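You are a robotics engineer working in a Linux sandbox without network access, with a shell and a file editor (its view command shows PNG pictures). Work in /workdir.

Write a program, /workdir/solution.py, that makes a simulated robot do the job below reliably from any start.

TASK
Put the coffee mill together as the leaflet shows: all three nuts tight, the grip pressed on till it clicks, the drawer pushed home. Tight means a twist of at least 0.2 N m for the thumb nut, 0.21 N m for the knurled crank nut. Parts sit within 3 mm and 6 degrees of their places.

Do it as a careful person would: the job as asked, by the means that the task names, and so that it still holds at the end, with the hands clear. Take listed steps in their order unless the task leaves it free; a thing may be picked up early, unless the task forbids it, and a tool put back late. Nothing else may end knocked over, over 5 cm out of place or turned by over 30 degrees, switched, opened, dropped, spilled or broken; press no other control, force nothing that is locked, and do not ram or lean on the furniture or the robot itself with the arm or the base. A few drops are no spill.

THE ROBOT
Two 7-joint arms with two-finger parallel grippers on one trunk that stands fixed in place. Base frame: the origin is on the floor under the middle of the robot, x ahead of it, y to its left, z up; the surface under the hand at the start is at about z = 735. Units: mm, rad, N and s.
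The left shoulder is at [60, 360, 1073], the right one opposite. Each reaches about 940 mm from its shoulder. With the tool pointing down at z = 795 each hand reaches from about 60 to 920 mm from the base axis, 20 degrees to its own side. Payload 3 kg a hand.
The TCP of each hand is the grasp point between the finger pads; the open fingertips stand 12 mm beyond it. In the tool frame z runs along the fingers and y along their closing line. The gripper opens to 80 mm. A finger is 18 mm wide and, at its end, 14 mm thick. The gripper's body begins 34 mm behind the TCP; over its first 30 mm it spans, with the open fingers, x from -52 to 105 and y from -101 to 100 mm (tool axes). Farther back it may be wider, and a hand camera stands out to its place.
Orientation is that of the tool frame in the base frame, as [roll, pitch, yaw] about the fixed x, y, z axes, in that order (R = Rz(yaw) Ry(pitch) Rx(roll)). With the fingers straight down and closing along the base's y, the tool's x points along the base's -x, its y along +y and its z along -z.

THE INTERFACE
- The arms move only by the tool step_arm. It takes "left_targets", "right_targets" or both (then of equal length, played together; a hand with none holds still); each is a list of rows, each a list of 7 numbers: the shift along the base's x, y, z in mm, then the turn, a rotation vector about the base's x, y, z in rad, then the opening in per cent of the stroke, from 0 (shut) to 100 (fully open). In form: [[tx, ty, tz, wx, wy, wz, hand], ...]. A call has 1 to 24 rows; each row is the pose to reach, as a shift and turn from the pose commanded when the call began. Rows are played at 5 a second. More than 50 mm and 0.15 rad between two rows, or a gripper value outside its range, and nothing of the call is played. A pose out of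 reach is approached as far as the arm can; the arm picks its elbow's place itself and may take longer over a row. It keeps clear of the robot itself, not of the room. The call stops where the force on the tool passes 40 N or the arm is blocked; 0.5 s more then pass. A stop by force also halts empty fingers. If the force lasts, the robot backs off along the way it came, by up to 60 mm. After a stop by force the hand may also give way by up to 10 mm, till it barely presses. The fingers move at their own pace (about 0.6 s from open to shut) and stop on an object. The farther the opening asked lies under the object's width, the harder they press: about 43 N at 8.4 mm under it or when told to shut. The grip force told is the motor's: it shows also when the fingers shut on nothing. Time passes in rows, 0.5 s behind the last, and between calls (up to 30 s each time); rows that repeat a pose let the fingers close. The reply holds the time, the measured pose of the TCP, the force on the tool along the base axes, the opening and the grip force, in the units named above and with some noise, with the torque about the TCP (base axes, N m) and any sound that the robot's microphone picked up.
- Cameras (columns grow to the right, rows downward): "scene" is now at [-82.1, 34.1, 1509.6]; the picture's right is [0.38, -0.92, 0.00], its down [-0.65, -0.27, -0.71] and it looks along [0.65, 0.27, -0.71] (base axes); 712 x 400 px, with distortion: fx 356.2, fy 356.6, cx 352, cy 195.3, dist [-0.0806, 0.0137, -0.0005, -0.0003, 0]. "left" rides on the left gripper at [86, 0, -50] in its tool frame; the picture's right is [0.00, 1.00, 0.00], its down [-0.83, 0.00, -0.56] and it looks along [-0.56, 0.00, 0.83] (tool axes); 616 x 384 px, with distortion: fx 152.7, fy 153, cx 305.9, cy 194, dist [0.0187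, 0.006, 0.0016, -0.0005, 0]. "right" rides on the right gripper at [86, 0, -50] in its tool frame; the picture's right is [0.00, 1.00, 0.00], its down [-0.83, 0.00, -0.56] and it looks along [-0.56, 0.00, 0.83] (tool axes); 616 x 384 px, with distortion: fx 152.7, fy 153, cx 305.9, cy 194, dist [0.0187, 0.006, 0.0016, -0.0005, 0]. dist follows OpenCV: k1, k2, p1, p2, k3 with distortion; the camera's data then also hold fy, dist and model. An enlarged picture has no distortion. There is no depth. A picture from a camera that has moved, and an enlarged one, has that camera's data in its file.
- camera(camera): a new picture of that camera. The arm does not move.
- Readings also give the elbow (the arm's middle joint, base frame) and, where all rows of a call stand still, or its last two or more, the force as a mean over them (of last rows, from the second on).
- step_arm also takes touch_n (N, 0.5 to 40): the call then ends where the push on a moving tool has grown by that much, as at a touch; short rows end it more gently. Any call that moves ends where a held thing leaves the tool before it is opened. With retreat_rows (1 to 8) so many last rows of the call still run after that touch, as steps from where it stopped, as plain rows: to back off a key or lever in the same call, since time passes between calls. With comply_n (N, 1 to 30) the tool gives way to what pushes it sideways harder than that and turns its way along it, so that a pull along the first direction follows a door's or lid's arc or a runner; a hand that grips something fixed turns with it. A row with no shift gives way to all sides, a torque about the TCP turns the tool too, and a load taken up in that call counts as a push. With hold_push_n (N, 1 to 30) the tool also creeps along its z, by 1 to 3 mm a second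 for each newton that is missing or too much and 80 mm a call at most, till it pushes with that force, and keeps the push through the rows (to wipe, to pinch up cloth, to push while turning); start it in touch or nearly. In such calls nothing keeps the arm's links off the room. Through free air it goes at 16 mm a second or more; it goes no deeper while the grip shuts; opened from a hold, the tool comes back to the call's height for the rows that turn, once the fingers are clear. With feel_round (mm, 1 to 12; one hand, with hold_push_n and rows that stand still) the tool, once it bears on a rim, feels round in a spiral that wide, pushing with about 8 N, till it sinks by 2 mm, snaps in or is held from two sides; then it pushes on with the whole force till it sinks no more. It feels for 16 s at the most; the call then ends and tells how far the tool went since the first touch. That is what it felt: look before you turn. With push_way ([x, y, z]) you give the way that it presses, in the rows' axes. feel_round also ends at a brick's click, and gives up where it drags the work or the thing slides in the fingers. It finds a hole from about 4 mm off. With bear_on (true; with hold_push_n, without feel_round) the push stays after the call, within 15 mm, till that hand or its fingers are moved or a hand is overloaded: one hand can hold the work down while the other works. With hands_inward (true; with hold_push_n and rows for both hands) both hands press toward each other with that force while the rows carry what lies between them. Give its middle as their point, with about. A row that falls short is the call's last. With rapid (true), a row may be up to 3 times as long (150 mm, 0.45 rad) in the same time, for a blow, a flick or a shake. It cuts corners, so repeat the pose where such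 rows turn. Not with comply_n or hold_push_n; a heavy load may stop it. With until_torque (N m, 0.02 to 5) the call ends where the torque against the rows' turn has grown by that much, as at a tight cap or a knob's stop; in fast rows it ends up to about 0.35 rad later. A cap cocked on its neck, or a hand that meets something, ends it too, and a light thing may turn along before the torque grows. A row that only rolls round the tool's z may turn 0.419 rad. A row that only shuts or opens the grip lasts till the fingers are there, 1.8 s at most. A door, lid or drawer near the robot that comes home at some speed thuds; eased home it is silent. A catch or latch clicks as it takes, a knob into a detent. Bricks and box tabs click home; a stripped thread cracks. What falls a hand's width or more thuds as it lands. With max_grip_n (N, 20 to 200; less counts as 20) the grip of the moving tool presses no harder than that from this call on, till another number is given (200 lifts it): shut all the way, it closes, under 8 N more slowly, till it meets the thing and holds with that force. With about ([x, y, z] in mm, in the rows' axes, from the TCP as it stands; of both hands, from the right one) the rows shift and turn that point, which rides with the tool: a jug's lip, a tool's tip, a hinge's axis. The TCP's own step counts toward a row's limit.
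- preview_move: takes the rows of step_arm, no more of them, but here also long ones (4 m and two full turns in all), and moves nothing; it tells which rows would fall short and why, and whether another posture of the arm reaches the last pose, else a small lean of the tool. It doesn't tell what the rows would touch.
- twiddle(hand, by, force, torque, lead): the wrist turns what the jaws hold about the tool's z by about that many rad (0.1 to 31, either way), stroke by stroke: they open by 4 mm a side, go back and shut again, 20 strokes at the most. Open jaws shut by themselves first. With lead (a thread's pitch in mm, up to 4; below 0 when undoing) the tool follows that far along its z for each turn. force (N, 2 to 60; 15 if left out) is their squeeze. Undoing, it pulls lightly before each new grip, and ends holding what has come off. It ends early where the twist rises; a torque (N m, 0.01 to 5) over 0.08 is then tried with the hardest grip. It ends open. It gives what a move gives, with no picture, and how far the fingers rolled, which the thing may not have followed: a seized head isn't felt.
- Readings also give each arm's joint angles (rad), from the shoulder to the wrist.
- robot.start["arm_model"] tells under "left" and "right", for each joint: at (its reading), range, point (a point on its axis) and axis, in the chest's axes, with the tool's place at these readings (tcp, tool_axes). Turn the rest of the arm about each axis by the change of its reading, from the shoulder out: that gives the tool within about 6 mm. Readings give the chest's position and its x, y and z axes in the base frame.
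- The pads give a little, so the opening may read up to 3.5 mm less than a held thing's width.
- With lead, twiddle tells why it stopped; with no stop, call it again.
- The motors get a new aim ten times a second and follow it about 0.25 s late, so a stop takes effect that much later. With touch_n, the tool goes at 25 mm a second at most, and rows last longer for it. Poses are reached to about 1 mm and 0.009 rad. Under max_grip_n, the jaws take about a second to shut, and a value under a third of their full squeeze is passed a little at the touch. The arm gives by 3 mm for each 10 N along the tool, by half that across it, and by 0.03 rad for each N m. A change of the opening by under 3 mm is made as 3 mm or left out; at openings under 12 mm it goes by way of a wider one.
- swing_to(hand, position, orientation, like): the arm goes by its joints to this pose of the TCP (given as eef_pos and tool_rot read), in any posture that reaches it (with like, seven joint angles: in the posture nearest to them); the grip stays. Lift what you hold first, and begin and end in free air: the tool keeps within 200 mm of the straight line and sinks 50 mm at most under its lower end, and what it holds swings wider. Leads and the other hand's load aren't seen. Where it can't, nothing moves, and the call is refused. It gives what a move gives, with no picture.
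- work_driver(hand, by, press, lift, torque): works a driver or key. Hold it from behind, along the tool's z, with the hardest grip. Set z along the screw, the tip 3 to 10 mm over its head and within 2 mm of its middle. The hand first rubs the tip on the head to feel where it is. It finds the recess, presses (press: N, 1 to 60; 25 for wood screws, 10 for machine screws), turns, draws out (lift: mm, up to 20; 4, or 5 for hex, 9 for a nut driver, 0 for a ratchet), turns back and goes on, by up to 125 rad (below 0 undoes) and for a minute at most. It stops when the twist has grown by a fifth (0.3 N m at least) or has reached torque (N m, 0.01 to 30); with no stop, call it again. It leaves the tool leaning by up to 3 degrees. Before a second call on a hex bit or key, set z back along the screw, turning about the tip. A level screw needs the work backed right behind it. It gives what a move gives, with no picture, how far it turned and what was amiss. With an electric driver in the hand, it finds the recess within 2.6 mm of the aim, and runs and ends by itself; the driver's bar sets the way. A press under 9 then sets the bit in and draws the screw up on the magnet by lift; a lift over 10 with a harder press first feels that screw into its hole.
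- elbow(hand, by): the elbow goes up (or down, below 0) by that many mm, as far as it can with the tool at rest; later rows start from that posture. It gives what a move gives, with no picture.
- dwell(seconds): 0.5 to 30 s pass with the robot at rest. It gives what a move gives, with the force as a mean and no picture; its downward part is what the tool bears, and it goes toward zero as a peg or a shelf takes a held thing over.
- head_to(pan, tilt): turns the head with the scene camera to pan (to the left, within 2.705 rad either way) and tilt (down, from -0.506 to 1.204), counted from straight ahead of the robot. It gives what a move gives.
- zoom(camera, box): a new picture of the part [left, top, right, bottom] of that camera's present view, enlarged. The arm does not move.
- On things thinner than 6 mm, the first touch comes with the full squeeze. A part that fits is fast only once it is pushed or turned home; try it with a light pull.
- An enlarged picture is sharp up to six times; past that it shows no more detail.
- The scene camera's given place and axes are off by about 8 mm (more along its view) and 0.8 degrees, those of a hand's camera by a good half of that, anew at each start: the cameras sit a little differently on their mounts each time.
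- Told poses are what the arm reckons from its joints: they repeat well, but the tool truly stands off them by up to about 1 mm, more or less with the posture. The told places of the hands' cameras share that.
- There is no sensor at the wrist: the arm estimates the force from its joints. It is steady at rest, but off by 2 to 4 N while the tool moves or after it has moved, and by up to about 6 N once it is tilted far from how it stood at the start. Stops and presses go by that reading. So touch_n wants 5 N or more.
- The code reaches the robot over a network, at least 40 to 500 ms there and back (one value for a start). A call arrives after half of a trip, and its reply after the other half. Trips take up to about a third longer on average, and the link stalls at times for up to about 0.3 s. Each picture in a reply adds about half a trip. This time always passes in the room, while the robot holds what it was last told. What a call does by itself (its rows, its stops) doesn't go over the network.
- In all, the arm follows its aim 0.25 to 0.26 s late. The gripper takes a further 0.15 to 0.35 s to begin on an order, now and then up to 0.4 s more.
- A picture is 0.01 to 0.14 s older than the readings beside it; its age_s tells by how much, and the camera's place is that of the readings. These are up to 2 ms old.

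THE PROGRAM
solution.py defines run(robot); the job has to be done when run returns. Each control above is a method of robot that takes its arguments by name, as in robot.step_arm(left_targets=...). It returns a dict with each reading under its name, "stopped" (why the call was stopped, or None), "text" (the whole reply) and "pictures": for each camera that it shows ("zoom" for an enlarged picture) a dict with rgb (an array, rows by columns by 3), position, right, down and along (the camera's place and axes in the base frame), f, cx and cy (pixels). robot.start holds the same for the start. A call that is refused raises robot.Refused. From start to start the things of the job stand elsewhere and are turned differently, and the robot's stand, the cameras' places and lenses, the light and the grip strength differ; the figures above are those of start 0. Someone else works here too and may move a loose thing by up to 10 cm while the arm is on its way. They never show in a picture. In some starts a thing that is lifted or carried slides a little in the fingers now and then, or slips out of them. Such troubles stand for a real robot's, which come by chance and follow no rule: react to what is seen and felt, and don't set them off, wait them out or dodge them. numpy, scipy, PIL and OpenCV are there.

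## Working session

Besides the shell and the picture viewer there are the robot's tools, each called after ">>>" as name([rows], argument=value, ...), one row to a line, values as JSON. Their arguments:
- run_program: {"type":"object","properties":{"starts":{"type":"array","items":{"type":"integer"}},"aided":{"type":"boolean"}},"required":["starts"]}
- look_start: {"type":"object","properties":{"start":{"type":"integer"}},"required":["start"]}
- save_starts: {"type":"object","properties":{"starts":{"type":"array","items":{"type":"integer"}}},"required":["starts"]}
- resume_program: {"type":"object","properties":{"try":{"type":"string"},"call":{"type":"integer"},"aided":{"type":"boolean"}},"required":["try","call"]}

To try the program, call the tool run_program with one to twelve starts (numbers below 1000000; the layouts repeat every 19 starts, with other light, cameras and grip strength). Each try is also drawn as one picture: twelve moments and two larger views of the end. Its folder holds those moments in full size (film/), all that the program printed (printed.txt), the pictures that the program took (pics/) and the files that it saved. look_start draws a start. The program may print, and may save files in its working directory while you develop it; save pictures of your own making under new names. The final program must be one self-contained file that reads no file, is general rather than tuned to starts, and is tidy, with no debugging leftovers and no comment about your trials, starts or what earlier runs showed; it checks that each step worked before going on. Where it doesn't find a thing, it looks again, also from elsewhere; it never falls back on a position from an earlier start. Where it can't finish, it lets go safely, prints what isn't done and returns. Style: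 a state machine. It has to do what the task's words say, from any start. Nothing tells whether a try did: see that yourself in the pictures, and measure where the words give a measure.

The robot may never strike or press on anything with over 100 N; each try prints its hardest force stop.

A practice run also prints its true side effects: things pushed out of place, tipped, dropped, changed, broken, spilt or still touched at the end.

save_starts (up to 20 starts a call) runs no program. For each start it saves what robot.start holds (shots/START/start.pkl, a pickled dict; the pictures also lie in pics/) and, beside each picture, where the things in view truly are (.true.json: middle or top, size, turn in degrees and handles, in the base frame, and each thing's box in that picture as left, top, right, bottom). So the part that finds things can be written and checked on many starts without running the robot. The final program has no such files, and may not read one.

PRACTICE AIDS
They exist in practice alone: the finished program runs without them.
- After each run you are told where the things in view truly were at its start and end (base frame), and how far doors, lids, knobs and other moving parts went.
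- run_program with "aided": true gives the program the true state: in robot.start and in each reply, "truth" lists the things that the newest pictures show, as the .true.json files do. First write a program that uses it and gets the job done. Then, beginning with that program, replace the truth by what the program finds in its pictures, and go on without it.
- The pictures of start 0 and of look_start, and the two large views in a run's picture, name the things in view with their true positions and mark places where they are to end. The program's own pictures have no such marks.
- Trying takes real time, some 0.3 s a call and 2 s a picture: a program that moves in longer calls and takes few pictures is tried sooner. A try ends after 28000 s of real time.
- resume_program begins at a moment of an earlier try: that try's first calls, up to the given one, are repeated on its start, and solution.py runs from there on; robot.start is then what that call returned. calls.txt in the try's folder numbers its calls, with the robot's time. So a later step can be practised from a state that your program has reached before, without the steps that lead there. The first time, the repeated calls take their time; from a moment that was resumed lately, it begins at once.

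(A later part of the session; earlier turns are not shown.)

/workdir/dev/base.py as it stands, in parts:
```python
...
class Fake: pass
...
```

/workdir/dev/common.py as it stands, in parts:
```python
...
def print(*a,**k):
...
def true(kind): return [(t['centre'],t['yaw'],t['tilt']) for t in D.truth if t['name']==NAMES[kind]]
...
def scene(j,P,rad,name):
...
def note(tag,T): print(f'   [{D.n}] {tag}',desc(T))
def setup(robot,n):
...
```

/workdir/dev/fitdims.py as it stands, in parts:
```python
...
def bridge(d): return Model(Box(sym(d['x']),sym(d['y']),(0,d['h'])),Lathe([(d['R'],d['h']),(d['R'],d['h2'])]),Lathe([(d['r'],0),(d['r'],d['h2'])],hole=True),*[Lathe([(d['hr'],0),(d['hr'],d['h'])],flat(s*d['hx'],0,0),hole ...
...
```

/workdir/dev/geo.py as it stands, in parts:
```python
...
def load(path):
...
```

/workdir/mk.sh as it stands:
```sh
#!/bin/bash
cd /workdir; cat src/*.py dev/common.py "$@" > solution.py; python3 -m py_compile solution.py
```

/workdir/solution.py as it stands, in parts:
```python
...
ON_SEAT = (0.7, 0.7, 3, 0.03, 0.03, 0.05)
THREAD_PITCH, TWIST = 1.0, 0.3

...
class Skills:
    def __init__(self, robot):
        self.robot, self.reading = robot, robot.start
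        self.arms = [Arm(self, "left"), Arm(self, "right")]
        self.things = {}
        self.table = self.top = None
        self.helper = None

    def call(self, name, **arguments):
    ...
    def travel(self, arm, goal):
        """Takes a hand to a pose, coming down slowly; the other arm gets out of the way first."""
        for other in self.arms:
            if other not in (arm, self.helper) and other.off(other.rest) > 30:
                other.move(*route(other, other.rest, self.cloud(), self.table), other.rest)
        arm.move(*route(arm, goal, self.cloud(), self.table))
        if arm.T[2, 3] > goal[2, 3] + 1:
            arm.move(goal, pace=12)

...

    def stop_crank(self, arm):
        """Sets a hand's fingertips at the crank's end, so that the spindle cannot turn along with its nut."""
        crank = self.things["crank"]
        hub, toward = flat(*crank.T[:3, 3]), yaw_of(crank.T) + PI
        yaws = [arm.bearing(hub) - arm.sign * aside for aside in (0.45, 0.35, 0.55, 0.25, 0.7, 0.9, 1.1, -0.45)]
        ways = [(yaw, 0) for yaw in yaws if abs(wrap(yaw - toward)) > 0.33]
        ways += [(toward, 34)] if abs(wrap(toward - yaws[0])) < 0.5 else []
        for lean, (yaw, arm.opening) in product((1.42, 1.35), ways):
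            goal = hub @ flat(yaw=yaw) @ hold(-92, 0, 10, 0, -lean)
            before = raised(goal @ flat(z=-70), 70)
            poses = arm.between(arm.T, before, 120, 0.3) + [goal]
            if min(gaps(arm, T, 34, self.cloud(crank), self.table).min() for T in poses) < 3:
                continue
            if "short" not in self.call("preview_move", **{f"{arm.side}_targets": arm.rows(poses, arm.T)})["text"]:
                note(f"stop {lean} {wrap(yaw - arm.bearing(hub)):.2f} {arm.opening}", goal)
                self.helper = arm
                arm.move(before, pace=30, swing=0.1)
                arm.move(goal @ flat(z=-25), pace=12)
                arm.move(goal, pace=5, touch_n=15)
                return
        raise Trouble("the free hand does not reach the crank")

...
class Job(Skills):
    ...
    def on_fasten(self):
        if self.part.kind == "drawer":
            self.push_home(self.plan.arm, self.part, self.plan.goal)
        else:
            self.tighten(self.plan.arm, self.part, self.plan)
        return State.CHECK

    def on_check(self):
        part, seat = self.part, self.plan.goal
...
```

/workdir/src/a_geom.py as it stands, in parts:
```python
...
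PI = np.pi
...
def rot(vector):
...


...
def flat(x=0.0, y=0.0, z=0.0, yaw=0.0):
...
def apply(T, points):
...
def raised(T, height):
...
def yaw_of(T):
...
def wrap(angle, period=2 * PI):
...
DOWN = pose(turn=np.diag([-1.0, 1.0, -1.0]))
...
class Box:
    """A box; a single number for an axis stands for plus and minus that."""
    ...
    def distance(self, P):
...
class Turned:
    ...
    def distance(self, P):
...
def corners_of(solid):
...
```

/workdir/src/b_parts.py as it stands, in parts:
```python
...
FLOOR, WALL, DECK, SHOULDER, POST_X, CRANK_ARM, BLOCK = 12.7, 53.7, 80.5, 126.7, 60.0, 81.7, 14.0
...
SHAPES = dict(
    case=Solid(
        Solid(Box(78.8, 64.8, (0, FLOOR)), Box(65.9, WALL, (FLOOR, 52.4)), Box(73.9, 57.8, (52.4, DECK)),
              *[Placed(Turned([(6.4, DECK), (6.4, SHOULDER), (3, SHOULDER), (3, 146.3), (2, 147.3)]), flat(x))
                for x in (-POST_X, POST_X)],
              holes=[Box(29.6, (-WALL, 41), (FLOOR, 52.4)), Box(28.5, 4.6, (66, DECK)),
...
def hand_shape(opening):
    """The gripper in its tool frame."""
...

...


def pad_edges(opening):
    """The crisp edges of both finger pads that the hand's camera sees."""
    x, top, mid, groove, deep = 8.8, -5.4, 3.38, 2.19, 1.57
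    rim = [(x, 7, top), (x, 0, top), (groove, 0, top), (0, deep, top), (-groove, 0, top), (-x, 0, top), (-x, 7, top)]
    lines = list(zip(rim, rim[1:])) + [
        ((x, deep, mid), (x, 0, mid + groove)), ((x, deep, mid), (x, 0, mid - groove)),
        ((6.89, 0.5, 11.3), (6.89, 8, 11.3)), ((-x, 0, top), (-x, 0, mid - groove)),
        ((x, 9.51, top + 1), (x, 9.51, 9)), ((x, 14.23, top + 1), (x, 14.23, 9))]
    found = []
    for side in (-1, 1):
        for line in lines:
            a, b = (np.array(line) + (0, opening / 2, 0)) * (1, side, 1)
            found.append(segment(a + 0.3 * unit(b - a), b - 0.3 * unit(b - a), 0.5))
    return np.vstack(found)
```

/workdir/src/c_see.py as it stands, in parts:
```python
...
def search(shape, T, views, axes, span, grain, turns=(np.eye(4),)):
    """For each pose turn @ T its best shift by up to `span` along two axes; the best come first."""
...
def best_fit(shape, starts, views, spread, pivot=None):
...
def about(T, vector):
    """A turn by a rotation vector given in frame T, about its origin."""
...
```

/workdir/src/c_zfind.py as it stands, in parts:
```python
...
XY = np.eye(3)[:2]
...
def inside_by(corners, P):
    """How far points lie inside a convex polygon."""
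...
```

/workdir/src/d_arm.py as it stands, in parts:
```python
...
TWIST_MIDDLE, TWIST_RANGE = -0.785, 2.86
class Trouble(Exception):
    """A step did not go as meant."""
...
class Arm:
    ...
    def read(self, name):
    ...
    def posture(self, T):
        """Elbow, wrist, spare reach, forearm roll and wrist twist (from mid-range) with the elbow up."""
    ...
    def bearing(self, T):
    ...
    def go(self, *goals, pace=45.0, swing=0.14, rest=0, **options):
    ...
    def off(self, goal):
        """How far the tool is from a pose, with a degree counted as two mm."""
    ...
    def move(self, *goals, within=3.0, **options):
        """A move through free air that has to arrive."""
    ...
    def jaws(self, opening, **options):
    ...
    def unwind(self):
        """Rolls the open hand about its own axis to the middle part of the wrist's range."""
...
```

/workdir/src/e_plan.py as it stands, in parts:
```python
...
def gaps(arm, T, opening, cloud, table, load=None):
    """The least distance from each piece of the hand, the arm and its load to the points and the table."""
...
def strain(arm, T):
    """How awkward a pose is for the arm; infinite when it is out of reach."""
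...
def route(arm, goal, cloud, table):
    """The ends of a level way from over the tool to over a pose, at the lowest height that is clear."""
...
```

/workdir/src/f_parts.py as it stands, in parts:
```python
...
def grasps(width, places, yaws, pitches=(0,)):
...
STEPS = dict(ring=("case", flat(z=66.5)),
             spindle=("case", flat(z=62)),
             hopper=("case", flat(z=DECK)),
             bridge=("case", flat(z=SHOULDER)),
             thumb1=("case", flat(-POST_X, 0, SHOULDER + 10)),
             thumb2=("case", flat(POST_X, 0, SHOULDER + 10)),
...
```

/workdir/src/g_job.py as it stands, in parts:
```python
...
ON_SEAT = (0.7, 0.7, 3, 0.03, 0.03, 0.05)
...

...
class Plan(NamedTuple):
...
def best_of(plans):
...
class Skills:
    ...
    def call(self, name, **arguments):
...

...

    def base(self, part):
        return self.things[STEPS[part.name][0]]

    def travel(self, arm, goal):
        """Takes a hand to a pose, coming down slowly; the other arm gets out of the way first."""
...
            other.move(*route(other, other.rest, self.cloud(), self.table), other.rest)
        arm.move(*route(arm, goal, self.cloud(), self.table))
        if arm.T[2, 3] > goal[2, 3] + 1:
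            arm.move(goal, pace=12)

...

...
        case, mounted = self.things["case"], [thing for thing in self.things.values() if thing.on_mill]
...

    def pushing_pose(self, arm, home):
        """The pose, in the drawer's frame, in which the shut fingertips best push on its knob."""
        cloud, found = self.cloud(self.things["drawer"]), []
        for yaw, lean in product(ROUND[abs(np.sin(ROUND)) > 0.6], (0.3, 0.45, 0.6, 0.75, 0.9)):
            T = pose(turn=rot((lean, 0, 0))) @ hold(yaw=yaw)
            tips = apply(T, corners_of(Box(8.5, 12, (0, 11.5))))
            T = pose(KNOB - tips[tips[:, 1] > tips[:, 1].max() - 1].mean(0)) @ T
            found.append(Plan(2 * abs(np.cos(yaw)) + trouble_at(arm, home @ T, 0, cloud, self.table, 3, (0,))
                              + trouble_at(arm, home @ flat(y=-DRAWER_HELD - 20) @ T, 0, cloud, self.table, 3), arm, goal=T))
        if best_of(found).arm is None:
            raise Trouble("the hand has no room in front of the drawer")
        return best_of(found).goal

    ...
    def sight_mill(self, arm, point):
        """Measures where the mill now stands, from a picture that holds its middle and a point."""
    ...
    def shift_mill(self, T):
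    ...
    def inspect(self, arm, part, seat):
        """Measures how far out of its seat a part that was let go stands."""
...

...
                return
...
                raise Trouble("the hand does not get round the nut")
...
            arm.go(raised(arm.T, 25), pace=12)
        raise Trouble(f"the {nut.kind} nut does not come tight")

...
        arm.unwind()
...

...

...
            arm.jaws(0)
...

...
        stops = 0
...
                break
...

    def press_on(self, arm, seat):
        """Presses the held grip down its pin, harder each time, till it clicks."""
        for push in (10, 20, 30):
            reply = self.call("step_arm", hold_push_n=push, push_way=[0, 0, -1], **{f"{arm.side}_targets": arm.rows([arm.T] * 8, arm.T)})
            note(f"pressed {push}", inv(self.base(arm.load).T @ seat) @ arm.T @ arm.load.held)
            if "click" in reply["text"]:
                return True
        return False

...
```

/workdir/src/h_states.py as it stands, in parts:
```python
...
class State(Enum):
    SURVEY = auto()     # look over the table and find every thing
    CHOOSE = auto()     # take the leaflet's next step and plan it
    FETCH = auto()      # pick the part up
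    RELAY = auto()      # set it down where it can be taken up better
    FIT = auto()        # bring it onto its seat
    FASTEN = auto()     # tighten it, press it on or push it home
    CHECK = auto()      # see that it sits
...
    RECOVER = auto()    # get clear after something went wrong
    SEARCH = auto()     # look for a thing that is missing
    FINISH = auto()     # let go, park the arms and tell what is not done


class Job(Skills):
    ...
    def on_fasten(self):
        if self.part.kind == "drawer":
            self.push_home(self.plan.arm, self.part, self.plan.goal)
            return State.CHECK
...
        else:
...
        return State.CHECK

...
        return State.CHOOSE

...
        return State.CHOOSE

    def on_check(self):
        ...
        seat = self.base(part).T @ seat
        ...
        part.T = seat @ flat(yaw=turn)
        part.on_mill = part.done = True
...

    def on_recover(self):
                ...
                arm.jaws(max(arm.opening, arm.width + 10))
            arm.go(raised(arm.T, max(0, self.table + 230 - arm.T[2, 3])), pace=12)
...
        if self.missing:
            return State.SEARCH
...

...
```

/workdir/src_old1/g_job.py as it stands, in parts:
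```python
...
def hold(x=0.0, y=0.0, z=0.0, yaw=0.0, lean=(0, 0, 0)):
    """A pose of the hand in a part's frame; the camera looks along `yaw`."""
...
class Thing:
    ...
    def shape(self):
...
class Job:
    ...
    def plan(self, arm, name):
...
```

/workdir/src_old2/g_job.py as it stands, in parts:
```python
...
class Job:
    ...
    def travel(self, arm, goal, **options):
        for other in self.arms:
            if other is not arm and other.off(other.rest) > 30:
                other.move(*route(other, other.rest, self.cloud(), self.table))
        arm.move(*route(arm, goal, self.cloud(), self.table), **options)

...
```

```bash
cd /workdir
python3 - <<'E'
s=open('src/g_job.py').read()
a=s.index('    def stop_crank(self, arm):'); b=s.index('    def press_on(self, arm, seat):')
s=s[:a]+'''    def tighten(self, arm, nut, seat, turn):
        """Runs a nut down its thread by calls of `turn`, till it sits and the twist has risen."""
        (grasp, width), tight = nut.handling.grasps[0], False
        for _ in range(7):
            self.travel(arm, raised(self.base(nut).T @ seat @ grasp, 32))
            left = self.inspect(arm, nut, seat)
            if tight and left < 2:
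                return
            arm.opening, goal = width + 12, self.base(nut).T @ seat
            if arm.go(flat(*nut.T[:2, 3] - goal[:2, 3], max(left - 2, 0)) @ goal @ grasp, pace=5, touch_n=9):
                raise Trouble("the hand does not get round the nut")
            tight = turn(arm)
            arm.go(raised(arm.T, 25), pace=12)
        raise Trouble(f"the {nut.kind} nut does not come tight")

    def twiddle(self, arm):
        """Turns a thumb nut by up to three turns; tells whether it came tight."""
        stop = self.call("twiddle", hand=arm.side, by=19.0, force=35, torque=THUMB_TWIST, lead=THREAD_PITCH)["stopped"]
        arm.opening = arm.width
        arm.unwind()
        return "twist" in (stop or "") or "too hard" in (stop or "")

    def ratchet(self, arm):
        """Turns the crank nut in strokes so short that the hand stays clear of the helping one."""
        middle, wide = arm.T, arm.opening

        def stroke(twist, swing):
            arm.go(middle @ flat(yaw=-STROKE), swing=0.4)
            arm.jaws(0)
            stop = arm.go(middle @ flat(z=0.4, yaw=STROKE), swing=swing, until_torque=twist)
            note(f"stroke {twist} {stop and stop[:60]} {arm.read('wrist_torque')} {arm.force} {arm.width}", inv(middle) @ arm.T)
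            arm.jaws(wide)
            return "torque" in (stop or "")

        tight = any(stroke(SNUG_TWIST, 0.25) for _ in range(16))
        stops = 0
        for _ in range(6 * tight):
            stops += stroke(CRANK_TWIST, 0.12)
            if stops == 2:
                break
        arm.go(middle, swing=0.4)
        return tight

    def crank_stop(self, arm, crank):
        """Where a hand's shut fingertips best stand in the way of the crank's end."""
        yaw, plans = arm.bearing(crank), []
        for aside in (0, -0.35, 0.35):
            if abs(wrap(yaw + aside + PI - yaw_of(crank))) > 0.33:
                goal = flat(*crank[:3, 3], yaw + aside) @ hold(-91, 0, 12, -aside, -0.9)
                plans.append(Plan(strain(arm, goal) + abs(aside), arm, goal=goal))
        return best_of(plans)

    def block_crank(self, arm):
        """Sets a hand as a stop for the crank, so that the spindle cannot turn along with its nut."""
        goal = self.crank_stop(arm, self.things["crank"].T).goal
        if goal is None:
            raise Trouble("the free hand does not reach the crank")
        arm.opening = 0
        self.travel(arm, goal @ flat(z=-80))
        self.things["helper"] = Thing("helper", goal)
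        arm.move(goal @ flat(z=-25), pace=12)
        arm.move(goal, pace=5, touch_n=12)

    def free_crank(self, arm):
        if self.things.pop("helper", None):
            arm.move(arm.T @ flat(z=-100), pace=12)

    def sight_crank(self, arm):
        """Measures which way the crank points, from over its hub."""
        crank = self.things["crank"]
        hub = flat(*(self.base(crank).T @ STEPS["crank"][1])[:3, 3])
        view = self.view(arm, hub[:3, 3], 95, crank)
        turns = [about(hub, (0, 0, yaw)) @ about(hub, (0, droop, 0)) for yaw in np.arange(0, 2 * PI, 0.03) for droop in (0, 0.1)]
        T, share = best_fit(crank.shape, search(crank.shape, hub, [view], XY, 1, 1, turns)[:3], [view], (1, 1, 0.5, 0.01, 0.05, 0.03))
        if share < 0.45:
            raise Trouble("the crank is not to be seen")
        crank.T = T

    def align_crank(self, arm):
        """Turns the crank by its tight nut till it lies along the bridge."""
        nut = self.things["knurled"]
        grasp, width = nut.handling.grasps[0]
        for _ in range(4):
            middle = flat(*nut.T[:3, 3], arm.bearing(nut.T) + arm.sign * TWIST_MIDDLE) @ grasp
            arm.opening = width + 12
            self.travel(arm, raised(middle, 70))
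            self.sight_mill(arm, nut.T[:3, 3])
            self.sight_crank(arm)
            turn = wrap(yaw_of(self.things["case"].T) - yaw_of(self.things["crank"].T))
            note(f"crank off {np.degrees(turn):.1f}", self.things["crank"].T)
            if abs(turn) < 0.04:
                return
            middle[:2, 3] = nut.T[:2, 3]
            arm.move(raised(middle, 30) @ flat(yaw=turn / 2), pace=12)
            if arm.go(middle @ flat(yaw=turn / 2), pace=5, touch_n=9):
                raise Trouble("the hand does not get round the nut")
            arm.jaws(0)
            arm.go(middle @ flat(yaw=-turn / 2), swing=0.08, until_torque=SNUG_TWIST)
            arm.jaws(width + 12)
            arm.go(raised(arm.T, 30), pace=12)
        raise Trouble("the crank does not come to lie along the bridge")

    def drag_mill(self, arm, shift):
        """Slides the mill over the table by its bridge."""
        case, cloud = self.things["case"], self.cloud()
        grasp = min((hold(side * 31, 0, SHOULDER + 14.5, (side < 0) * PI) for side in (-1, 1)), key=lambda T: strain(arm, case.T @ T))
        arm.opening = 34
        self.travel(arm, raised(case.T @ grasp, 45))
        self.sight_mill(arm, (case.T @ grasp)[:3, 3])
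        if arm.go(case.T @ grasp, pace=5, touch_n=9):
            raise Trouble("the hand does not get round the bridge")
        arm.jaws(0)
        start = arm.T
        arm.go(raised(start, 3), flat(*shift, 3) @ start, flat(*shift) @ start, pace=4)
        note(f"dragged {arm.force}", inv(start) @ arm.T)
        arm.jaws(34)
        self.shift_mill(flat(*(arm.T - start)[:2, 3]) @ case.T)
        arm.move(raised(arm.T, 45), pace=12)
        self.sight_mill(arm, (case.T @ grasp)[:3, 3])

'''+s[b:]
s=s.replace('''            if other not in (arm, self.helper) and other.off(other.rest) > 30:''','''            if other is not arm and other.off(other.rest) > 30 and "helper" not in self.things:''')
s=s.replace('''        self.helper = None
''','')
s=s.replace("THREAD_PITCH, TWIST = 1.0, 0.3","THREAD_PITCH, STROKE = 1.0, 0.6\nTHUMB_TWIST, SNUG_TWIST, CRANK_TWIST = 0.32, 0.25, 0.5")
s=s.replace('''    def base(self, part):''','''    def other(self, arm):
        return self.arms[arm is self.arms[0]]

    def base(self, part):''')
s=s.replace('''        for other in self.arms:
            if other is not arm and other.off(other.rest) > 30 and "helper" not in self.things:
                other.move(*route(other, other.rest, self.cloud(), self.table), other.rest)
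''','''        other = self.other(arm)
        if other.off(other.rest) > 30 and "helper" not in self.things:
            other.move(*route(other, other.rest, self.cloud(), self.table), other.rest)
''')
s=s.replace('''    def pushing_pose(self, arm, home):''','''    def mill_shift(self, helper):
        """The shortest free slide over the table that brings the crank's end within the helping hand's reach."""
        case, mounted = self.things["case"], [thing for thing in self.things.values() if thing.on_mill]
        loose, foot = self.cloud(*mounted), Box(*case.shape.ends.T)
        for far, aside in product(range(0, 160, 10), (0, -0.3, 0.3, -0.6, 0.6, -0.9, 0.9)):
            way = -rot((0, 0, helper.bearing(case.T) + aside))[:2, 0]
            T = flat(*far * way) @ case.T
            if self.crank_stop(helper, T @ STEPS["spindle"][1] @ STEPS["crank"][1]).cost < 3 and (far == 0 or (
                    inside_by(self.top, apply(T, corners_of(foot))).min() > 10
                    and min(foot.distance(apply(inv(flat(*s * way) @ case.T), loose)).min() for s in range(10, far + 1, 10)) > 12)):
                return far * way
        return np.zeros(2)

    def pushing_pose(self, arm, home):''')
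open('src/g_job.py','w').write(s)

s=open('src/b_parts.py').read()
s=s.replace('''def pad_edges(opening):''','''SHAPES["helper"] = hand_shape(0)


def pad_edges(opening):''')
open('src/b_parts.py','w').write(s)

s=open('src/h_states.py').read()
s=s.replace('''        else:
            self.tighten(self.plan.arm, self.part, self.plan)
        return State.CHECK
''','''            return State.CHECK
        arm, nut = self.plan.arm, self.part
        base, seat = self.base(nut), STEPS[nut.name][1]
        if nut.kind == "thumb":
            self.tighten(arm, nut, self.plan.goal @ flat(yaw=yaw_of(self.plan.grasp.T @ DOWN)), self.twiddle)
        else:
            helper = self.other(arm)
            self.block_crank(helper)
            self.tighten(arm, nut, seat @ flat(yaw=helper.bearing(base.T) + PI - yaw_of(base.T)), self.ratchet)
            self.free_crank(helper)
        return State.CHECK

    def on_slide(self):
        shift = self.mill_shift(self.other(self.plan.arm))
        if shift.any():
            self.drag_mill(self.plan.arm, shift)
            return State.SLIDE
        return State.CHOOSE

    def on_align(self):
        self.align_crank(self.plan.arm)
        return State.CHOOSE
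''')
s=s.replace('''        part.on_mill = part.done = True
        return State.CHOOSE
''','''        part.on_mill = part.done = True
        return dict(thumb2=State.SLIDE, knurled=State.ALIGN, grip=State.ALIGN).get(part.name, State.CHOOSE)
''')
s=s.replace('''    RECOVER = auto() ''','''    SLIDE = auto()      # slide the mill to where both hands reach it
    ALIGN = auto()      # turn the crank to where the leaflet shows it
    RECOVER = auto() ''')
s=s.replace('''            arm.go(raised(arm.T, max(0, self.table + 230 - arm.T[2, 3])), pace=12)
''','''            arm.go(raised(arm.T, max(0, self.table + 230 - arm.T[2, 3])), pace=12)
            self.free_crank(self.other(arm))
''')
open('src/h_states.py','w').write(s)
E
cat > /tmp/c.py <<'E'
exec(open('/workdir/dev/base.py').read())
for n in range(19):
    r=Fake(); r.start=pickle.load(open(f'/workdir/shots/{n}/start.pkl','rb')); j=setup(r,n)
    for name in list(STEPS)[:6]:
        th=j.things[name]; th.T=j.base(th).T@STEPS[name][1]; th.on_mill=True
    o=j.arms[n!=17]; a=j.other(o); sh=j.mill_shift(o); j.shift_mill(flat(*sh)@j.things['case'].T)
    for name in ('crank','knurled'):
        th=j.things[name]; th.T=j.base(th).T@STEPS[name][1]; th.on_mill=True
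    p=j.crank_stop(o,j.things['crank'].T); G=flat(*th.T[:3,3],o.bearing(th.T)+PI)@hold(0,0,16)
    hs=apply(p.goal,SHAPES['helper'].skin)
    gp=[gaps(a,raised(G,h)@flat(yaw=y),41,hs,j.table)[:-4].min() for y in(-.6,0,.6) for h in (0,32)]
    case=j.things['case']
    grasp = min((hold(side * 31, 0, SHOULDER + 14.5, (side < 0) * PI) for side in (-1, 1)), key=lambda T: strain(a, case.T @ T))
    print(n,sh.round(),f'cost {p.cost:.1f} spare {o.posture(p.goal)[2]:.0f} twist {a.posture(G)[4]:.2f}','hand-hand',np.round(gp),'helper-mill',gaps(o,p.goal,0,j.cloud(),j.table).min().round(),'drag',gaps(a,case.T@grasp,34,j.cloud(j.things['crank'],th),j.table).round()[:14].tolist() if n==16 else '')
E
python3 /tmp/c.py
```

```text
0 [-0. -0.] cost 0.0 spare 57 twist -1.54 hand-hand [22. 27. 36. 36. 22. 26.] helper-mill 38.0 drag 
1 [-0. -0.] cost 0.1 spare 44 twist -1.53 hand-hand [22. 27. 36. 36. 22. 26.] helper-mill 17.0 drag 
2 [-0. -0.] cost 0.0 spare 139 twist -1.40 hand-hand [22. 27. 36. 36. 22. 26.] helper-mill 16.0 drag 
3 [-0. -0.] cost 2.2 spare 20 twist -1.54 hand-hand [12. 21. 30. 30. 20. 24.] helper-mill 16.0 drag 
4 [-0. -0.] cost 0.0 spare 52 twist -1.52 hand-hand [22. 27. 36. 36. 22. 26.] helper-mill 18.0 drag 
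5 [-0. -0.] cost 0.1 spare 44 twist -1.53 hand-hand [22. 27. 36. 36. 22. 26.] helper-mill 20.0 drag 
6 [-0. -0.] cost 0.0 spare 62 twist -1.51 hand-hand [22. 27. 36. 36. 22. 26.] helper-mill 26.0 drag 
7 [-0. -0.] cost 0.0 spare 94 twist -1.46 hand-hand [22. 27. 36. 36. 22. 26.] helper-mill 29.0 drag 
8 [-0. -0.] cost 0.0 spare 113 twist -1.46 hand-hand [22. 27. 36. 36. 22. 26.] helper-mill 50.0 drag 
9 [-0. -0.] cost 0.0 spare 102 twist -1.45 hand-hand [22. 27. 36. 36. 22. 26.] helper-mill 17.0 drag 
10 [-0. -0.] cost 0.0 spare 70 twist -1.49 hand-hand [22. 27. 36. 36. 22. 26.] helper-mill 17.0 drag 
11 [-0. -0.] cost 0.0 spare 125 twist -1.42 hand-hand [22. 27. 36. 36. 22. 26.] helper-mill 43.0 drag 
12 [-0. -0.] cost 0.0 spare 82 twist -1.48 hand-hand [22. 27. 36. 36. 22. 26.] helper-mill 50.0 drag 
13 [-11. -17.] cost 2.3 spare 17 twist -1.58 hand-hand [22. 27. 36. 36. 22. 26.] helper-mill 18.0 drag 
14 [-0. -0.] cost 0.0 spare 69 twist -1.50 hand-hand [22. 27. 36. 36. 22. 26.] helper-mill 50.0 drag 
15 [-0. -0.] cost 0.0 spare 49 twist -1.52 hand-hand [22. 27. 36. 36. 22. 26.] helper-mill 26.0 drag 
16 [-24. -32.] cost 2.7 spare 14 twist -1.57 hand-hand [22. 27. 36. 36. 22. 26.] helper-mill 20.0 drag [4.0, 13.0, 16.0, 15.0, 4.0, 13.0, 16.0, 15.0, 7.0, 21.0, 26.0, 26.0, 23.0, 50.0]
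17 [-0.  0.] cost 0.0 spare 242 twist -1.31 hand-hand [22. 27. 36. 36. 22. 26.] helper-mill 17.0 drag 
18 [-0. -0.] cost 0.0 spare 126 twist -1.45 hand-hand [22. 27. 36. 36. 22. 26.] helper-mill 50.0 drag 
```

```bash
cd /workdir && cat > dev/e18.py <<'E'
def state(j,a,tag):
    j.call('zoom',camera=a.side,box=[100,60,516,320]); n=true('knurled')[0]; sp=true('spindle')[0]
    print('   ST',tag,'nut',n,'rel',(n[1]-sp[1])%360,'case',true('case'),'crank',true('crank'))
_jaws=Arm.jaws
def jaws(a,o,**k):
    _jaws(a,o,**k)
    if 'helper' in a.job.things and o>30: state(a.job,a,'')
Arm.jaws=jaws
_rat=Job.ratchet
def ratchet(j,a):
    scene(j,a.T[:3,3],170,'stop'); return _rat(j,a)
Job.ratchet=ratchet
E
./mk.sh dev/aid.py dev/e18.py
```

```text
(no output)
```

>>> run_program(starts=[16,13,17,1,11], aided=true)

```text
start 16: the program ran to its end; ended at 1022 s after 468 calls; force stops 0; side effects: cmill grip is still touched; picture: runs/031_start16/film.png
truly, at the start (base frame, mm): coffee mill case middle [675.0, 484.0, 808.0], turned -88.0 degrees; ring burr middle [509.0, 727.0, 748.0], turned 104.0 degrees; burr spindle middle [613.0, 642.0, 804.0], turned -99.0 degrees; brass mill hopper middle [565.0, 825.0, 757.0], turned -95.0 degrees; bearing bridge middle [508.0, 499.0, 740.0], turned -41.0 degrees; mill crank middle [489.0, 188.0, 748.0], turned -111.0 degrees; wooden mill drawer middle [613.0, 190.0, 754.0], turned -102.0 degrees; thumb nut middle [532.0, 334.0, 742.0], turned 90.0 degrees; thumb nut middle [642.0, 324.0, 742.0], turned 178.0 degrees; knurled crank nut middle [809.0, 420.0, 745.0], turned 96.0 degrees; crank grip middle [583.0, -28.0, 752.0], turned -14.0 degrees; spindle block middle [613.0, 642.0, 742.0], turned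 -99.0 degrees; table up button middle [395.0, 40.0, 692.0], slid to -0.0 (shut 0.0, open 2.0); table down button middle [395.0, -3.0, 692.0], slid to -0.0 (shut 0.0, open 2.0); sit-stand table top middle [746.0, 445.0, 688.0], slid to -0.0 (shut 0.0, open 400.0)
truly, at the end (base frame, mm): coffee mill case middle [653.0, 453.0, 808.0], turned -89.0 degrees; ring burr middle [653.0, 453.0, 814.0], turned 91.0 degrees; burr spindle middle [652.0, 452.0, 852.0], turned -114.0 degrees; brass mill hopper middle [654.0, 453.0, 837.0], turned 126.0 degrees; bearing bridge middle [653.0, 452.0, 866.0], turned -89.0 degrees; mill crank middle [635.0, 415.0, 903.0], turned -114.0 degrees; wooden mill drawer middle [613.0, 190.0, 754.0], turned -102.0 degrees; thumb nut middle [651.0, 513.0, 878.0], turned 68.0 degrees; thumb nut middle [654.0, 393.0, 878.0], turned 66.0 degrees; knurled crank nut middle [651.0, 451.0, 914.0], turned -54.0 degrees; crank grip middle [269.0, 650.0, 1141.0], turned 75.0 degrees
truly, parts that move: table up button slides from 0 (shut) to 2 (open) mm: -0 at the start, -0 to -0 on the way, -0 at the end; table down button slides from 0 (shut) to 2 (open) mm: -0 at the start, -0 to -0 on the way, -0 at the end; sit-stand table top slides from 0 (shut) to 400 (open) mm: -0 at the start, -0 to -0 on the way, -0 at the end
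Not done: grip, drawer

start 13: the program ran to its end; ended at 974 s after 534 calls; force stops 0; side effects: cmill grip is still touched; picture: runs/031_start13/film.png
truly, at the start (base frame, mm): coffee mill case middle [618.0, 496.0, 808.0], turned -87.0 degrees; ring burr middle [494.0, 522.0, 748.0], turned -89.0 degrees; burr spindle middle [595.0, 732.0, 804.0], turned -88.0 degrees; brass mill hopper middle [479.0, 829.0, 757.0], turned 2.0 degrees; bearing bridge middle [482.0, 693.0, 740.0], turned 91.0 degrees; mill crank middle [643.0, 343.0, 748.0], turned 60.0 degrees; wooden mill drawer middle [591.0, 118.0, 754.0], turned -166.0 degrees; thumb nut middle [580.0, 635.0, 742.0], turned 73.0 degrees; thumb nut middle [396.0, 50.0, 742.0], turned 7.0 degrees; knurled crank nut middle [472.0, 282.0, 745.0], turned -27.0 degrees; crank grip middle [426.0, 455.0, 752.0], turned 43.0 degrees; table down button middle [345.0, 47.0, 692.0], slid to -0.0 (shut 0.0, open 2.0); table up button middle [345.0, 90.0, 692.0], slid to -0.0 (shut 0.0, open 2.0)
truly, at the end (base frame, mm): coffee mill case middle [604.0, 484.0, 808.0], turned -88.0 degrees; ring burr middle [603.0, 484.0, 814.0], turned -88.0 degrees; burr spindle middle [603.0, 483.0, 852.0], turned -125.0 degrees; brass mill hopper middle [602.0, 484.0, 837.0], turned -102.0 degrees; bearing bridge middle [603.0, 484.0, 866.0], turned 91.0 degrees; mill crank middle [587.0, 446.0, 904.0], turned -114.0 degrees; wooden mill drawer middle [591.0, 118.0, 754.0], turned -166.0 degrees; thumb nut middle [602.0, 544.0, 878.0], turned 111.0 degrees; thumb nut middle [605.0, 424.0, 878.0], turned 37.0 degrees; knurled crank nut middle [603.0, 482.0, 913.0], turned -36.0 degrees;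 crank grip middle [270.0, 650.0, 1141.0], turned 75.0 degrees
truly, parts that move: table down button slides from 0 (shut) to 2 (open) mm: -0 at the start, -0 to -0 on the way, -0 at the end; table up button slides from 0 (shut) to 2 (open) mm: -0 at the start, -0 to -0 on the way, -0 at the end; sit-stand table top slides from 0 (shut) to 400 (open) mm: -0 at the start, -0 to -0 on the way, -0 at the end
Not done: grip, drawer

start 17: the program ran to its end; ended at 908 s after 502 calls; force stops 0; side effects: cmill grip is still touched; picture: runs/031_start17/film.png
truly, at the start (base frame, mm): coffee mill case middle [666.0, -118.0, 808.0], turned -16.0 degrees; ring burr middle [514.0, -172.0, 748.0], turned -110.0 degrees; burr spindle middle [715.0, -340.0, 804.0], turned -55.0 degrees; brass mill hopper middle [570.0, -474.0, 757.0], turned -72.0 degrees; bearing bridge middle [538.0, 18.0, 740.0], turned -179.0 degrees; mill crank middle [742.0, -488.0, 748.0], turned -94.0 degrees; wooden mill drawer middle [820.0, -593.0, 754.0], turned 174.0 degrees; thumb nut middle [611.0, -782.0, 742.0], turned -98.0 degrees; thumb nut middle [613.0, -385.0, 742.0], turned -44.0 degrees; knurled crank nut middle [491.0, -612.0, 745.0], turned 81.0 degrees; crank grip middle [565.0, -648.0, 752.0], turned -158.0 degrees
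truly, at the end (base frame, mm): coffee mill case middle [665.0, -118.0, 808.0], turned -16.0 degrees; ring burr middle [666.0, -119.0, 814.0], turned -16.0 degrees; burr spindle middle [665.0, -118.0, 852.0], turned 140.0 degrees; brass mill hopper middle [666.0, -120.0, 837.0], turned -18.0 degrees; bearing bridge middle [665.0, -118.0, 866.0], turned 164.0 degrees; mill crank middle [630.0, -97.0, 904.0], turned 149.0 degrees; wooden mill drawer middle [820.0, -593.0, 754.0], turned 174.0 degrees; thumb nut middle [608.0, -102.0, 878.0], turned -75.0 degrees; thumb nut middle [723.0, -134.0, 878.0], turned -55.0 degrees; knurled crank nut middle [664.0, -117.0, 913.0], turned 118.0 degrees; crank grip middle [273.0, -650.0, 1142.0], turned -166.0 degrees
truly, parts that move: sit-stand table top slides from 0 (shut) to 400 (open) mm: -0 at the start, -0 to -0 on the way, -0 at the end; table up button slides from 0 (shut) to 2 (open) mm: -0 at the start, -0 to -0 on the way, -0 at the end; table down button slides from 0 (shut) to 2 (open) mm: -0 at the start, -0 to -0 on the way, -0 at the end
Not done: grip, drawer

start 1: the program ran to its end; ended at 987 s after 507 calls; force stops 0; side effects: cmill grip is still touched; picture: runs/031_start1/film.png
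truly, at the start (base frame, mm): coffee mill case middle [788.0, 288.0, 808.0], turned -103.0 degrees; ring burr middle [669.0, 590.0, 748.0], turned -47.0 degrees; burr spindle middle [551.0, 479.0, 804.0], turned -87.0 degrees; brass mill hopper middle [588.0, 759.0, 757.0], turned -167.0 degrees; bearing bridge middle [473.0, 698.0, 740.0], turned 64.0 degrees; mill crank middle [544.0, 190.0, 748.0], turned 0.0 degrees; wooden mill drawer middle [561.0, 332.0, 754.0], turned -71.0 degrees; thumb nut middle [460.0, 69.0, 742.0], turned -16.0 degrees; thumb nut middle [469.0, -88.0, 742.0], turned 136.0 degrees; knurled crank nut middle [652.0, 36.0, 745.0], turned 165.0 degrees; crank grip middle [594.0, -65.0, 752.0], turned -109.0 degrees; table up button middle [395.0, -60.0, 692.0], slid to -0.0 (shut 0.0, open 2.0); table down button middle [395.0, -103.0, 692.0], slid to -0.0 (shut 0.0, open 2.0)
truly, at the end (base frame, mm): coffee mill case middle [788.0, 289.0, 808.0], turned -103.0 degrees; ring burr middle [788.0, 289.0, 814.0], turned -102.0 degrees; burr spindle middle [788.0, 289.0, 852.0], turned -136.0 degrees; brass mill hopper middle [789.0, 289.0, 837.0], turned -164.0 degrees; bearing bridge middle [788.0, 289.0, 866.0], turned -103.0 degrees; mill crank middle [764.0, 257.0, 904.0], turned -126.0 degrees; wooden mill drawer middle [561.0, 332.0, 754.0], turned -71.0 degrees; thumb nut middle [802.0, 347.0, 878.0], turned 11.0 degrees; thumb nut middle [774.0, 230.0, 878.0], turned 156.0 degrees; knurled crank nut middle [787.0, 289.0, 913.0], turned 28.0 degrees; crank grip middle [270.0, 649.0, 1141.0], turned -29.0 degrees
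truly, parts that move: table up button slides from 0 (shut) to 2 (open) mm: -0 at the start, -0 to -0 on the way, -0 at the end; table down button slides from 0 (shut) to 2 (open) mm: -0 at the start, -0 to -0 on the way, -0 at the end; sit-stand table top slides from 0 (shut) to 400 (open) mm: -0 at the start, -0 to -0 on the way, -0 at the end
Not done: grip, drawer

start 11: the program ran to its end; ended at 462 s after 213 calls; force stops 0; side effects: none; picture: runs/031_start11/film.png
truly, at the start (base frame, mm): coffee mill case middle [524.0, 401.0, 808.0], turned 176.0 degrees; ring burr middle [561.0, 647.0, 748.0], turned -58.0 degrees; burr spindle middle [581.0, 528.0, 804.0], turned -93.0 degrees; brass mill hopper middle [730.0, 454.0, 757.0], turned -11.0 degrees; bearing bridge middle [460.0, 674.0, 740.0], turned -83.0 degrees; mill crank middle [629.0, 287.0, 748.0], turned 3.0 degrees; wooden mill drawer middle [726.0, -96.0, 754.0], turned 35.0 degrees; thumb nut middle [638.0, 184.0, 742.0], turned -81.0 degrees; thumb nut middle [456.0, 142.0, 742.0], turned 102.0 degrees; knurled crank nut middle [693.0, 148.0, 745.0], turned -164.0 degrees; crank grip middle [696.0, 340.0, 752.0], turned 69.0 degrees; spindle block middle [581.0, 528.0, 742.0], turned -93.0 degrees; table up button middle [395.0, -60.0, 692.0], slid to -0.0 (shut 0.0, open 2.0); table down button middle [395.0, -103.0, 692.0], slid to -0.0 (shut 0.0, open 2.0)
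truly, at the end (base frame, mm): coffee mill case middle [525.0, 399.0, 808.0], turned 176.0 degrees; ring burr middle [524.0, 399.0, 814.0], turned -4.0 degrees; burr spindle middle [525.0, 400.0, 852.0], turned -97.0 degrees; brass mill hopper middle [524.0, 399.0, 837.0], turned -59.0 degrees; bearing bridge middle [524.0, 399.0, 866.0], turned -4.0 degrees; mill crank middle [629.0, 287.0, 748.0], turned 3.0 degrees; wooden mill drawer middle [726.0, -96.0, 754.0], turned 35.0 degrees; thumb nut middle [585.0, 395.0, 878.0], turned -57.0 degrees; thumb nut middle [454.0, 126.0, 748.0], turned 173.0 degrees; knurled crank nut middle [693.0, 148.0, 745.0], turned -164.0 degrees; crank grip middle [696.0, 340.0, 752.0], turned 69.0 degrees
truly, parts that move: table up button slides from 0 (shut) to 2 (open) mm: -0 at the start, -0 to -0 on the way, -0 at the end; table down button slides from 0 (shut) to 2 (open) mm: -0 at the start, -0 to -0 on the way, -0 at the end; sit-stand table top slides from 0 (shut) to 400 (open) mm: -0 at the start, -0 to -0 on the way, -0 at the end
Not done: thumb2, crank, knurled, grip, drawer
```

```bash
cd /workdir && ls && wc -l src/*.py dev/*.py
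```

```text
__pycache__
dev
log.sh
mk.sh
mont.py
pics
runs
shots
solution.py
src
src_old1
src_old2
start0
   209 src/a_geom.py
    78 src/b_parts.py
   164 src/c_see.py
   107 src/c_zfind.py
   159 src/d_arm.py
    55 src/e_plan.py
    72 src/f_parts.py
   488 src/g_job.py
   131 src/h_states.py
    31 dev/aid.py
    24 dev/base.py
    39 dev/bundle.py
   108 dev/common.py
    25 dev/e1.py
    24 dev/e10.py
    52 dev/e11.py
    17 dev/e12.py
    53 dev/e13.py
    32 dev/e14.py
    18 dev/e15.py
    44 dev/e16.py
    19 dev/e17.py
    12 dev/e18.py
    40 dev/e2.py
    39 dev/e3.py
    36 dev/e4.py
    13 dev/e5.py
    18 dev/e6.py
    18 dev/e7.py
    18 dev/e8.py
    18 dev/e9.py
   107 dev/eng.py
    80 dev/fitdims.py
    16 dev/geo.py
    10 dev/grid.py
    55 dev/lib0.py
    47 dev/meas.py
    20 dev/s1.py
    11 dev/t_case.py
     8 dev/t_case2.py
    20 dev/t_case3.py
    26 dev/t_crank.py
    16 dev/t_drawer.py
    27 dev/t_find.py
    14 dev/t_plan.py
    21 dev/t_plan2.py
    16 dev/t_plan3.py
    32 dev/tri.py
  2687 total
```

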